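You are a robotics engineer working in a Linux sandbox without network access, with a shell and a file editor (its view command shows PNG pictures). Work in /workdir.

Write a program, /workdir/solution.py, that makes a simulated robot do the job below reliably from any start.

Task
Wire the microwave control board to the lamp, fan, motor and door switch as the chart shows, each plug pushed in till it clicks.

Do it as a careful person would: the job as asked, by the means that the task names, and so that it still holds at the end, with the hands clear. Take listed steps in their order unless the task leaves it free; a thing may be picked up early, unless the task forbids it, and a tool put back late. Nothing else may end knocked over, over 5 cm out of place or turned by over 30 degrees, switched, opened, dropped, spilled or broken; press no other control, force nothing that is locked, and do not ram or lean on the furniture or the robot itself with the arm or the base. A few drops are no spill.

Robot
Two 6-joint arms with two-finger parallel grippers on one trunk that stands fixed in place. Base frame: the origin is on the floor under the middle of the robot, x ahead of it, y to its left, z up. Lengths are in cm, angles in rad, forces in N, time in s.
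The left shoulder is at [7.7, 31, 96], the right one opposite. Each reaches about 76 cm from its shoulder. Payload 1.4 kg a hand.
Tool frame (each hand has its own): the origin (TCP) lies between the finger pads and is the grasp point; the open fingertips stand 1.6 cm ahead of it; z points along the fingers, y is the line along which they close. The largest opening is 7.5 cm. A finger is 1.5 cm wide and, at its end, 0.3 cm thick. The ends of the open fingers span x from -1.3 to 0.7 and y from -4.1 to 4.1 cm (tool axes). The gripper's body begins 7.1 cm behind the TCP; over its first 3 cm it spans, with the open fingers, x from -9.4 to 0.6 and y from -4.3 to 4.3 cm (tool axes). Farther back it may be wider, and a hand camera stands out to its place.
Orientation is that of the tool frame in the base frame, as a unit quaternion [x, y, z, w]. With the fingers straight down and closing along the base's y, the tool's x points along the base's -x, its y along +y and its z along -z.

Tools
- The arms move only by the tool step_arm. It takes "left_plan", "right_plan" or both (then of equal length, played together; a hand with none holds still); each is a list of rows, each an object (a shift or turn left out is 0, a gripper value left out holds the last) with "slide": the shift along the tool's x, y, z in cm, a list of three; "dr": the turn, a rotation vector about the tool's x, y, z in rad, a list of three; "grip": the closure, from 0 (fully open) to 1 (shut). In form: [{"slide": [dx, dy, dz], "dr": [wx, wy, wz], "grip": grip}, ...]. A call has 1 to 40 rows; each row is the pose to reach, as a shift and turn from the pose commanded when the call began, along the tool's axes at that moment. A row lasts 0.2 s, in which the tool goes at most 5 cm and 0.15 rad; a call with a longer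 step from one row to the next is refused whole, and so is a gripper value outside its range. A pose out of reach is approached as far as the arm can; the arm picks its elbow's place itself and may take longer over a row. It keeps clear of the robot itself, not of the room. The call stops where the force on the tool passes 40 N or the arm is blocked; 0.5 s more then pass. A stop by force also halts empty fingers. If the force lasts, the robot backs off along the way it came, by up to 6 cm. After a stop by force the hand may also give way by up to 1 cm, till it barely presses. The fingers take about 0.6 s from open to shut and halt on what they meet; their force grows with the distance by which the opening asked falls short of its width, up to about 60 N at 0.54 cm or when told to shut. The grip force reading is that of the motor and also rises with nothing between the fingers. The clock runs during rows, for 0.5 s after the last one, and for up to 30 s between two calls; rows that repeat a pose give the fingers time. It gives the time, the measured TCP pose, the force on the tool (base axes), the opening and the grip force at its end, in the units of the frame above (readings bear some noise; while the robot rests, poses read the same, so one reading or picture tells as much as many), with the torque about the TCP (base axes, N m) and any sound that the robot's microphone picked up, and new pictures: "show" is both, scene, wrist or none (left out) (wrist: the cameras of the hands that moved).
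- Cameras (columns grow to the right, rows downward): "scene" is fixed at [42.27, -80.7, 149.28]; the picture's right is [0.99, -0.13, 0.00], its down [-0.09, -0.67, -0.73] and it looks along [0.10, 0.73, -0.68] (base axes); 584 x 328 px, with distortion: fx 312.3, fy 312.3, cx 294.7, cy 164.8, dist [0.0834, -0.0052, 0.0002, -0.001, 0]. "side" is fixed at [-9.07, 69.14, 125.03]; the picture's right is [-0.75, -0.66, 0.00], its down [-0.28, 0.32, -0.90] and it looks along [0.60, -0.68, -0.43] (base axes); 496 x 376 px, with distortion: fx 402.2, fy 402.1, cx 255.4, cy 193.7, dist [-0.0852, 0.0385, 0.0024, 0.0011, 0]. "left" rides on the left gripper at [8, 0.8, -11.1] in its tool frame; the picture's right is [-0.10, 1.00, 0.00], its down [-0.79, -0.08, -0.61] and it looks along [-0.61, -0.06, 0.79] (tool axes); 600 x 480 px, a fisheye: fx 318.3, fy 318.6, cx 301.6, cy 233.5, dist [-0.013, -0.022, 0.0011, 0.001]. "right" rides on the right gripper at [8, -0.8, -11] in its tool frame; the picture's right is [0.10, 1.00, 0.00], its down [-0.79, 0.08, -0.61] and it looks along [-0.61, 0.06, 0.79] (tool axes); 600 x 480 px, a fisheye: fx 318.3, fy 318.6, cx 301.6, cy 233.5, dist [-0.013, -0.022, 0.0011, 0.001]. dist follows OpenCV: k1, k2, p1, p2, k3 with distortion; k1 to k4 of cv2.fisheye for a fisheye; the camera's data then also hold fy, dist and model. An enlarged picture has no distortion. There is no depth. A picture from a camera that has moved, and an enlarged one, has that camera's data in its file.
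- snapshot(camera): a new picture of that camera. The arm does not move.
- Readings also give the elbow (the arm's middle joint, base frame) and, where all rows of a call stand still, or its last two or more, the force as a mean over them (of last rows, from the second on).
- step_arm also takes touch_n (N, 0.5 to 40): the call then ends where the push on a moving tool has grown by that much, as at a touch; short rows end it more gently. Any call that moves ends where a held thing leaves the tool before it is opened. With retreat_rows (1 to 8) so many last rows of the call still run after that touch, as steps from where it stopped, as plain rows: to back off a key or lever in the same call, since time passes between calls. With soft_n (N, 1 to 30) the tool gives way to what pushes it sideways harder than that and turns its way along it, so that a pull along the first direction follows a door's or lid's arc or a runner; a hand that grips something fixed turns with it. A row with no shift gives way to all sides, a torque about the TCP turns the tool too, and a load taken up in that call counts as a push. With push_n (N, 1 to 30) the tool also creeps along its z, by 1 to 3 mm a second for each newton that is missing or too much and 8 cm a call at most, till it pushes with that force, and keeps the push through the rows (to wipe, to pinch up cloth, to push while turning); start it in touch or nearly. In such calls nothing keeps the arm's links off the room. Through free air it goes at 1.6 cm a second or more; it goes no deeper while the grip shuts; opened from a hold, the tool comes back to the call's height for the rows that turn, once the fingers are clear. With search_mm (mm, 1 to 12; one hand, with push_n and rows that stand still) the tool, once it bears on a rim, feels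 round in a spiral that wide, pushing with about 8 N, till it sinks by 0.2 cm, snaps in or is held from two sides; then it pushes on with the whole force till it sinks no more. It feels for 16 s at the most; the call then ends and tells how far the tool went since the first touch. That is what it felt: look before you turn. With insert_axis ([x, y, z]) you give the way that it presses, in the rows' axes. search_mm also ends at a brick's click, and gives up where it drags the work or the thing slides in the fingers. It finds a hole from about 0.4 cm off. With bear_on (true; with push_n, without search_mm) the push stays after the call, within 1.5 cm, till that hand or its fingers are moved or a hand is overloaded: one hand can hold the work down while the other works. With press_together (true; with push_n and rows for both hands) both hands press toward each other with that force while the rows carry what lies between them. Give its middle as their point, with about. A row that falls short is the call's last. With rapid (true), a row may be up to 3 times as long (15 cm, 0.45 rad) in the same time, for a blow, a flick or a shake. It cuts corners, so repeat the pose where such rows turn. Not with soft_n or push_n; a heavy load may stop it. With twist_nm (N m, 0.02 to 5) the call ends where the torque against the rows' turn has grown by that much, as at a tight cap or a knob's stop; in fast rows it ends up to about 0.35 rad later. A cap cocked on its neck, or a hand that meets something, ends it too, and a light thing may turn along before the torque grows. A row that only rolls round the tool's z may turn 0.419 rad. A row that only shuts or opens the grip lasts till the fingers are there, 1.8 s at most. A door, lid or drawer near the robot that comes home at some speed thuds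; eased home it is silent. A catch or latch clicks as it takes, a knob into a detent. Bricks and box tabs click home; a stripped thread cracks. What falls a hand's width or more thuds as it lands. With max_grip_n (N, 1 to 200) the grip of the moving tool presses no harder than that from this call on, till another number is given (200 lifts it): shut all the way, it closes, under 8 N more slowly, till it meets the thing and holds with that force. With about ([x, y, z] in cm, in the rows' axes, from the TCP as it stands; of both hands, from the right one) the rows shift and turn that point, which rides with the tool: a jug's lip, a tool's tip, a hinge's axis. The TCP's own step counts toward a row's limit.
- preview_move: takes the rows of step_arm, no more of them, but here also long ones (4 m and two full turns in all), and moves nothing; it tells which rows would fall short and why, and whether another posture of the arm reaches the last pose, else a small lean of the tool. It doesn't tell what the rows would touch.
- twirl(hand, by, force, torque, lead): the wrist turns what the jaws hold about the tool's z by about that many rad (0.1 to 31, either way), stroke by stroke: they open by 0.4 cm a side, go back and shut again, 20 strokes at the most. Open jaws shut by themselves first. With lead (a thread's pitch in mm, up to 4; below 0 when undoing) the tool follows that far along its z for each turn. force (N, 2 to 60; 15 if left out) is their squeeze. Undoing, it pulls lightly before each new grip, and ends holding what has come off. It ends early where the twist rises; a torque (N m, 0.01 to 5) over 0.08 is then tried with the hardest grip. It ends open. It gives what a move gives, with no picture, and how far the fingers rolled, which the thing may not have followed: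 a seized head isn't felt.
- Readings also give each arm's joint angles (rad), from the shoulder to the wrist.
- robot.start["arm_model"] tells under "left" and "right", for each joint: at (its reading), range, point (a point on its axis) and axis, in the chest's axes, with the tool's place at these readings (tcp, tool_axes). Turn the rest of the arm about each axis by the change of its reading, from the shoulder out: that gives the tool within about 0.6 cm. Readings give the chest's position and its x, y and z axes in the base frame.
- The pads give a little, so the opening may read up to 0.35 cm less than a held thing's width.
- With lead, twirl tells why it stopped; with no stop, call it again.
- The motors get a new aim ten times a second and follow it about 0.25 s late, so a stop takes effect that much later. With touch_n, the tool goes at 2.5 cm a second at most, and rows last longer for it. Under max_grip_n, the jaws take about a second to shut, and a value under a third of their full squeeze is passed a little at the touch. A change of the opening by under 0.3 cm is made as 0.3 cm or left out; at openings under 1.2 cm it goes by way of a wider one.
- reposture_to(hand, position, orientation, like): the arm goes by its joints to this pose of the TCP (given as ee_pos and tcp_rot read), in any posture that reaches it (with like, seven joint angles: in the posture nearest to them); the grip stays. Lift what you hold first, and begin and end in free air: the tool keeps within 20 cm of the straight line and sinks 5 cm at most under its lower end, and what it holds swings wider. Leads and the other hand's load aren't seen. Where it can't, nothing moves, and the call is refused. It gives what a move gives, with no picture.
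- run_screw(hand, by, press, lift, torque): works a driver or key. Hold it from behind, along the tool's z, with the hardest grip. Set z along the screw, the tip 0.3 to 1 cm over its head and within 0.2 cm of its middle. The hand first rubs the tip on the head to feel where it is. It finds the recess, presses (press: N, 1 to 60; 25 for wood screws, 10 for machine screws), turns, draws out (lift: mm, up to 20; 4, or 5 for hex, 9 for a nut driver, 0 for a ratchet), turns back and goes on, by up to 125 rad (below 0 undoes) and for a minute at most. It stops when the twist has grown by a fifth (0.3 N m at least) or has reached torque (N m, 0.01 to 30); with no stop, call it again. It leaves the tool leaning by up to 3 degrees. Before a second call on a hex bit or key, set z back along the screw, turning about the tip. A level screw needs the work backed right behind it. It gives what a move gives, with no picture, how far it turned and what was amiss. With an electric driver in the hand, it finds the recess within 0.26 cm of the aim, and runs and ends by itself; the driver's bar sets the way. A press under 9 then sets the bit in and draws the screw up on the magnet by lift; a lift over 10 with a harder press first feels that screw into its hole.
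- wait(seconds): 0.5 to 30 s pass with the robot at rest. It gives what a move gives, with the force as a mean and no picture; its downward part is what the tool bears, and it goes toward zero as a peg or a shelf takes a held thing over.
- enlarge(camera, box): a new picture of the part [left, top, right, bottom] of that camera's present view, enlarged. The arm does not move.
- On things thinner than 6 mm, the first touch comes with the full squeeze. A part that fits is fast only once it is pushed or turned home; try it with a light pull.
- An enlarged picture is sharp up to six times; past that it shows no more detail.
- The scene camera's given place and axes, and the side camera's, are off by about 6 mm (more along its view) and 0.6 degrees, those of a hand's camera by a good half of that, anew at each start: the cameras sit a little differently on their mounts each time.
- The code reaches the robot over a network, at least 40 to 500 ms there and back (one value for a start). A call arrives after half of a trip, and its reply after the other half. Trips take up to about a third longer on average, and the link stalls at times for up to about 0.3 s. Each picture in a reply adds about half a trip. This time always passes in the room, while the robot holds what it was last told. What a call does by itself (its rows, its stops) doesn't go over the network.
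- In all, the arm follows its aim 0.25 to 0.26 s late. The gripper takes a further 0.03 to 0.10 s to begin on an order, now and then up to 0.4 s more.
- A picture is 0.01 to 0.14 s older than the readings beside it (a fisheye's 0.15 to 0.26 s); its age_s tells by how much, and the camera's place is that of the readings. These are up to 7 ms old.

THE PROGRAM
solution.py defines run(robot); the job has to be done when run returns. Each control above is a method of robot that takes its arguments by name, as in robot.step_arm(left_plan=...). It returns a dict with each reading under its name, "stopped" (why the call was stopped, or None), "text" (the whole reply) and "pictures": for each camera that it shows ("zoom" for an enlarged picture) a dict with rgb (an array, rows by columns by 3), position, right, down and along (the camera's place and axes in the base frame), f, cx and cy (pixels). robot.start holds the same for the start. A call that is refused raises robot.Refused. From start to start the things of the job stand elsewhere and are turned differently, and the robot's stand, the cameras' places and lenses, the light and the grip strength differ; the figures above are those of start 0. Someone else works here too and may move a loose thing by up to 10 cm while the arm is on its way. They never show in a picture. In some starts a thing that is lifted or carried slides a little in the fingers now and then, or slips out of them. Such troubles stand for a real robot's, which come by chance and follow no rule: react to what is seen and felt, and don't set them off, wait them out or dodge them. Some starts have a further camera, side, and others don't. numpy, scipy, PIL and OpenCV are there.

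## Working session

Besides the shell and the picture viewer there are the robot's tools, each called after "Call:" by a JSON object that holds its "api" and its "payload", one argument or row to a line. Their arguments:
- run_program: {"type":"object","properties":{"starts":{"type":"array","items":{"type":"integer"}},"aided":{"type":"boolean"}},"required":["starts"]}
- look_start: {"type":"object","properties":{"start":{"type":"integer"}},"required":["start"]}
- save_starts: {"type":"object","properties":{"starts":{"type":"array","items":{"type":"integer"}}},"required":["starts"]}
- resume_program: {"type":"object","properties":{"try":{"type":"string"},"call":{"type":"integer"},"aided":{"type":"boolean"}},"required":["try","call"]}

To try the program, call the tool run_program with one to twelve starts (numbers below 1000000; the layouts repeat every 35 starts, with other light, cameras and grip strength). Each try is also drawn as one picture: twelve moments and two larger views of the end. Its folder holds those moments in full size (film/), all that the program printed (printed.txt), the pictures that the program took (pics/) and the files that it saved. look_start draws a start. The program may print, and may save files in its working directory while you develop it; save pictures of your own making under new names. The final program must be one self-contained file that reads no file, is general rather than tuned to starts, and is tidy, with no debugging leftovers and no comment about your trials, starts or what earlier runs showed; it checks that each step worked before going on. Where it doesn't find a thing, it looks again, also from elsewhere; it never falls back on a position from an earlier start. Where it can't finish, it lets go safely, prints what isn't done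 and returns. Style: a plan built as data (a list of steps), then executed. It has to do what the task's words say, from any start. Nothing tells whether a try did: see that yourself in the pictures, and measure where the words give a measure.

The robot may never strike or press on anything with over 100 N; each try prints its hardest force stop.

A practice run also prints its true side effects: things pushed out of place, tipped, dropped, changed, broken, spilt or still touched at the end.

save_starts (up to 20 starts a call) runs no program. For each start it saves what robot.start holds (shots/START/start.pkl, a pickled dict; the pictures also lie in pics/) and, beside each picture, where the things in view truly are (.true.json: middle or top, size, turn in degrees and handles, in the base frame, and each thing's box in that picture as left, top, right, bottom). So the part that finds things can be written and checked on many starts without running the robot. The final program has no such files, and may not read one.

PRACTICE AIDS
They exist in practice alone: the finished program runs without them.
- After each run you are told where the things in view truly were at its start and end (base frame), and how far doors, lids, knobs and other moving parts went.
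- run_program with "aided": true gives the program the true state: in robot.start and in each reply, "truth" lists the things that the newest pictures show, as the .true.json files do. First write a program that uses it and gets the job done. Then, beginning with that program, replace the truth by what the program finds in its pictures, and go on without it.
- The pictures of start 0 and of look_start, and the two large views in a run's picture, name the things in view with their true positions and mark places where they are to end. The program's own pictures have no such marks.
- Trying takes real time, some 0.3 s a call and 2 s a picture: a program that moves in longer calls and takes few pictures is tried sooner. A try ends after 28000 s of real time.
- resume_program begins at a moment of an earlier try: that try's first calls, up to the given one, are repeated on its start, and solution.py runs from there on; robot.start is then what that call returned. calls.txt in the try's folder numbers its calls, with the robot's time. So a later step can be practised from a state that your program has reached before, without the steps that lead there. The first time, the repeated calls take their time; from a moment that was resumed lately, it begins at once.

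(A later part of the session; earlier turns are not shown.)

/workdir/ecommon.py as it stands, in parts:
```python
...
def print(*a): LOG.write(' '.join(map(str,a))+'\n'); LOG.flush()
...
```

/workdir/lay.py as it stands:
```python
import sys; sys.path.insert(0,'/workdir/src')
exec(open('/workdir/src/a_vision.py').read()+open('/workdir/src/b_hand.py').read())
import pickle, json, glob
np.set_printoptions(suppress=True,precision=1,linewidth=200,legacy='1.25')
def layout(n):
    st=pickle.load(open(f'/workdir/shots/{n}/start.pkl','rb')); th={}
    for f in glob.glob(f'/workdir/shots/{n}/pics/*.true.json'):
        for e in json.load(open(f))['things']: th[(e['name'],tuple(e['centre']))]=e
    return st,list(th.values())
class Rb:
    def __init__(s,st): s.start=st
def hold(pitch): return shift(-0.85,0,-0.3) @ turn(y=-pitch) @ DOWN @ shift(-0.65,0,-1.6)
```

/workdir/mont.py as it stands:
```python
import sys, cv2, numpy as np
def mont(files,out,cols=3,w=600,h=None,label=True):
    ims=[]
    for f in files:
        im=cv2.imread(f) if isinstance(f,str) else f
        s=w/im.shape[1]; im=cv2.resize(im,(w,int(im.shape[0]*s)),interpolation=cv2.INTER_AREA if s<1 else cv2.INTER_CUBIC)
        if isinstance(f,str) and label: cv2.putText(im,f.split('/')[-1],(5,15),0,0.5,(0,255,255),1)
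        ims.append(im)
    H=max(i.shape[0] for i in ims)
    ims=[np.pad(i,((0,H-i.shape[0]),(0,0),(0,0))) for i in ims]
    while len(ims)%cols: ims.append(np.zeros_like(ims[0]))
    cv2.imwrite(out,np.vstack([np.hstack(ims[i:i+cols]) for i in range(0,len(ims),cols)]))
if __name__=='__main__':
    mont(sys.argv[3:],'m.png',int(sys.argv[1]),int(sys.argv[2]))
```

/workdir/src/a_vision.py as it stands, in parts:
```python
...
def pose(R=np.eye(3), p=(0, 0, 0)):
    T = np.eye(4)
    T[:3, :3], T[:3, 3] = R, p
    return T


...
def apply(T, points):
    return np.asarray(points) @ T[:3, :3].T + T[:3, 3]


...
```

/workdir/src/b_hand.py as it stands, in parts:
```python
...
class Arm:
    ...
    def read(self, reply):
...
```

View /workdir/m.png

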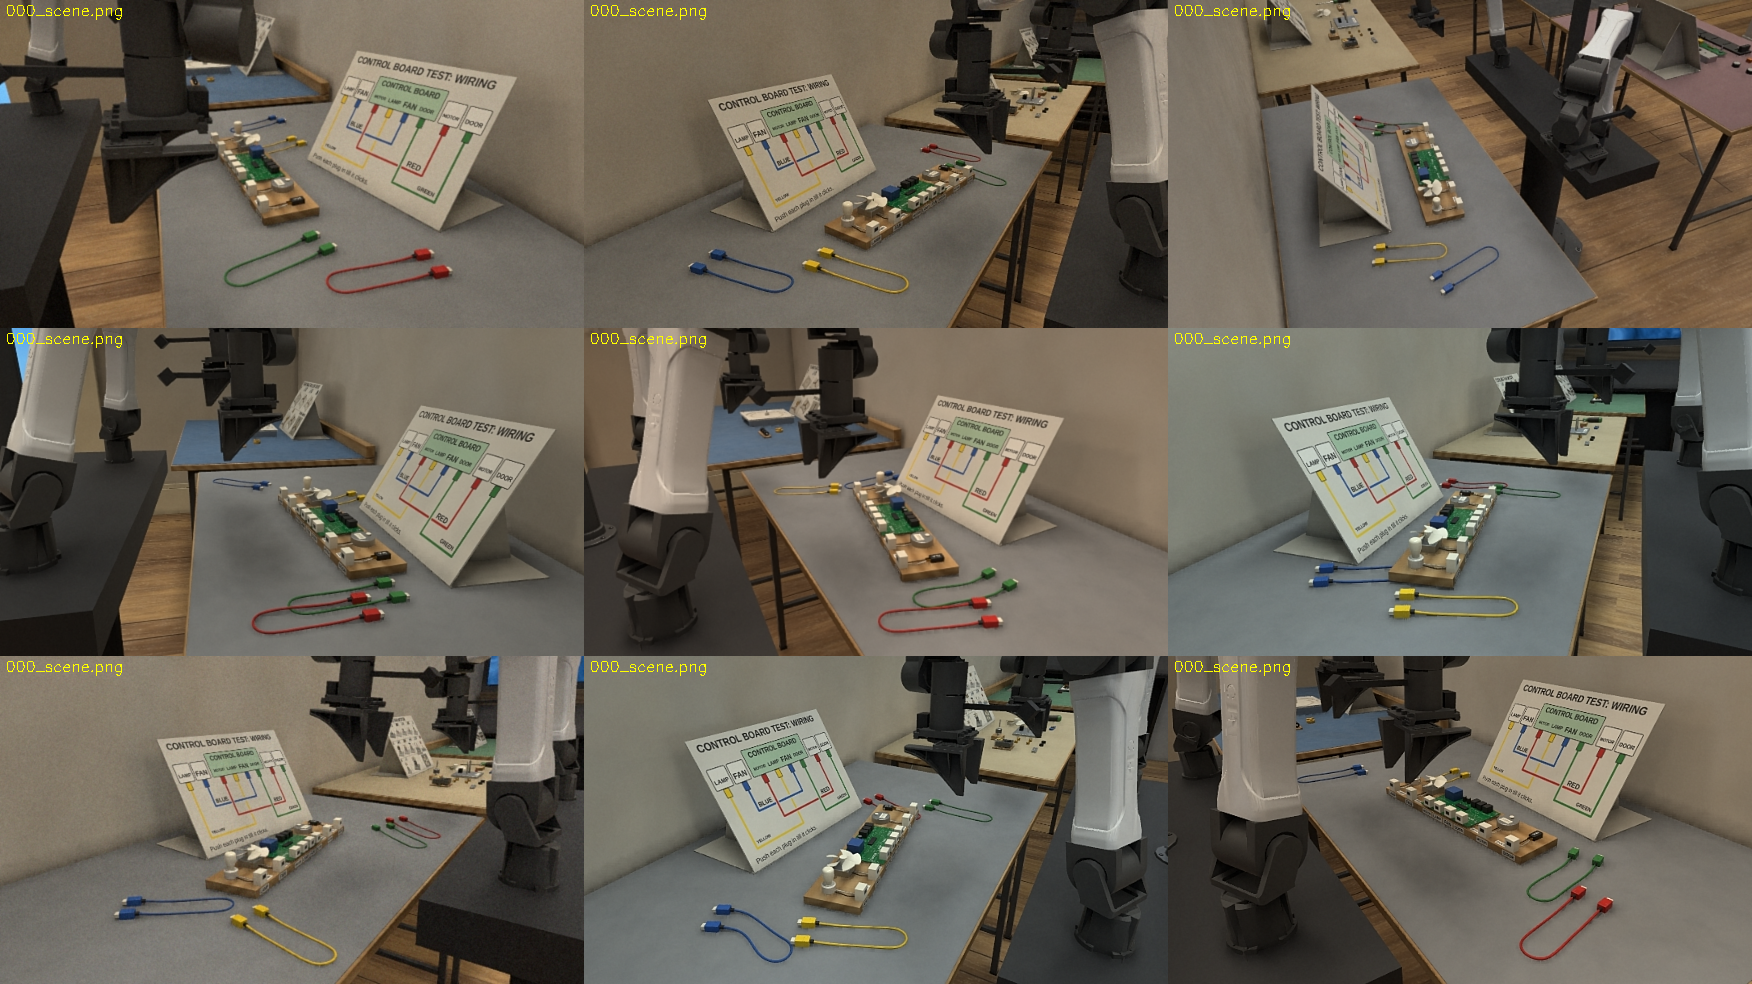

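```bash
cd /workdir && ls runs/006_start14/pics/*.png && cat runs/006_start14/calls.txt | cut -c1-150 | head -30; python3 mont.py 3 600 runs/006_start14/pics/00[1-9]*.png
```

```text
runs/006_start14/pics/000_left.png
runs/006_start14/pics/000_right.png
runs/006_start14/pics/000_scene.png
runs/006_start14/pics/000_side.png
runs/006_start14/pics/002_left.png
runs/006_start14/pics/005_left.png
runs/006_start14/pics/007_left.png
runs/006_start14/pics/008_zoom.png
runs/006_start14/pics/011_left.png
runs/006_start14/pics/013_left.png
runs/006_start14/pics/016_left.png
1 2.5 s step_arm
2 2.7 s snapshot
3 6.0 s step_arm
4 6.2 s snapshot
5 8.7 s step_arm
6 9.0 s snapshot
7 9.4 s enlarge
8 13.1 s step_arm
9 13.3 s snapshot
10 16.2 s step_arm
11 16.4 s snapshot
12 19.6 s step_arm
13 19.8 s snapshot
```

View /workdir/m.png

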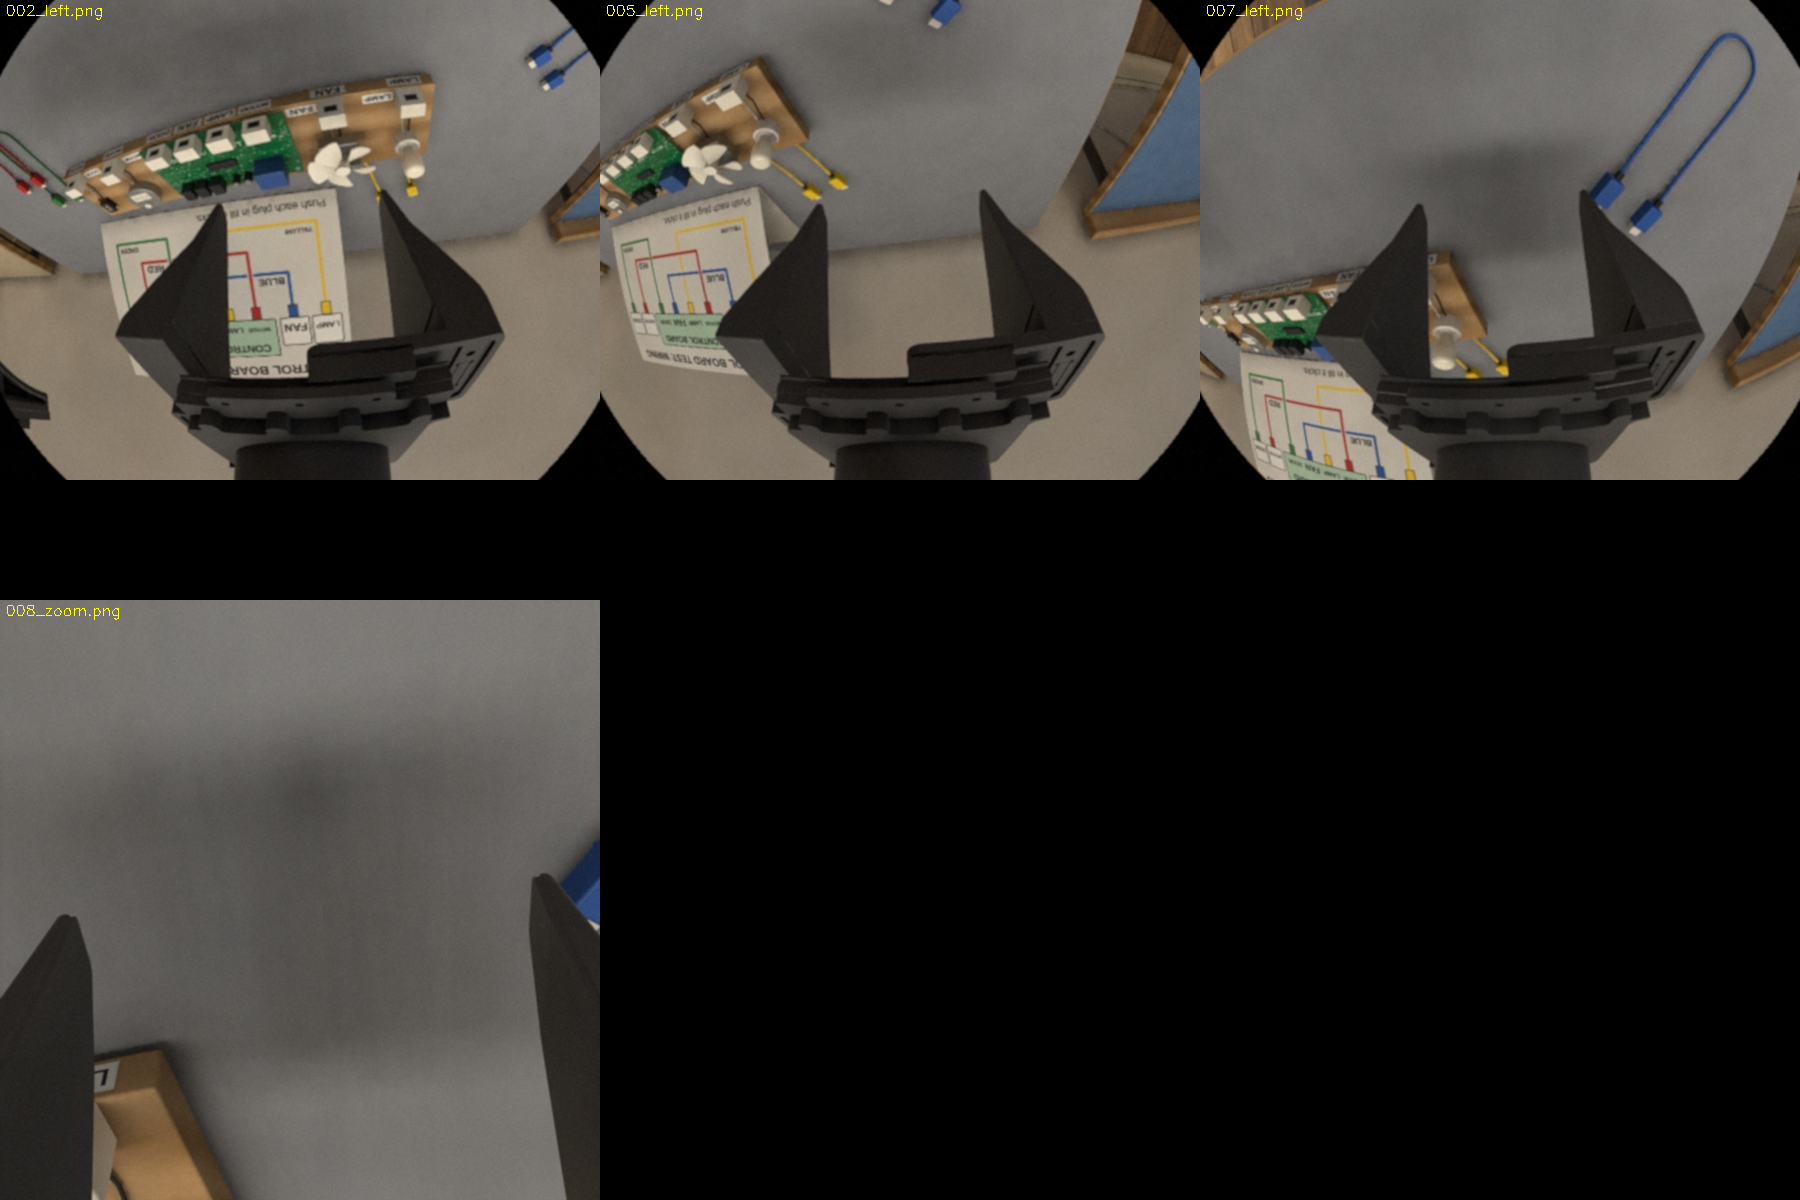

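```bash
cd /workdir && python3 - <<'E'
exec(open('lay.py').read())
ims=[]
for n,cam in ((14,'scene'),(19,'scene'),(7,'side'),(25,'side')):
    st,th=layout(n); p=st['pictures'][cam]
    C=np.array([p['right'],p['down'],p['along']]); 
    best=None
    for side in ('left','right'):
        T=pose(Rotation.from_quat(st[side+'_tcp_rot']).as_matrix(),st[side+'_ee_pos'])
        pts=apply(T,[[0,0,0],[8,0,-11.1],[10,0,-11.1],[8,0,-9.1],[0,0,-7.1],[0,0,-11.1],[0,0,-15],[-5,0,-7.1],[0,0,-20]])
        X=(pts-p['position'])@C.T
        K=np.array([[p['f'],0,p['cx']],[0,p['fy'],p['cy']],[0,0,1]])
        uv=cv2.projectPoints(X,np.zeros(3),np.zeros(3),K,np.array(p['dist']))[0][:,0]
        print(n,side,uv[1],X[1,2]/p['f'])
        u,v=uv[5].astype(int)
        if 0<u<p['rgb'].shape[1] and 0<v<p['rgb'].shape[0]:
            im=cv2.resize(np.clip(p['rgb'][:,:,::-1]*1.8,0,255).astype(np.uint8),None,fx=4,fy=4,interpolation=cv2.INTER_CUBIC)
            for q in uv: cv2.circle(im,tuple((q*4+2).astype(int)),3,(0,0,255),-1)
            im=np.pad(im,((300,300),(300,300),(0,0)))
            ims.append(im[v*4+50:v*4+550,u*4+50:u*4+550])
ims=(ims+[ims[0]*0]*6)[:6]
cv2.imwrite('m.png',np.vstack([np.hstack(ims[:3]),np.hstack(ims[3:])]))
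E
```

```text
14 left [168.2  18.4] 0.2186831546308747
14 right [172.1  57. ] 0.1661089737398065
19 left [101.   30.2] 0.2659199547403361
19 right [176.2  69.3] 0.15881309340858354
7 left [394.2 111.5] 0.13766384111409857
7 right [530.9  86. ] 0.23492994279002163
25 left [118.  122.8] 0.26735969230161344
25 right [195.8 126.2] 0.15860025838882516
```

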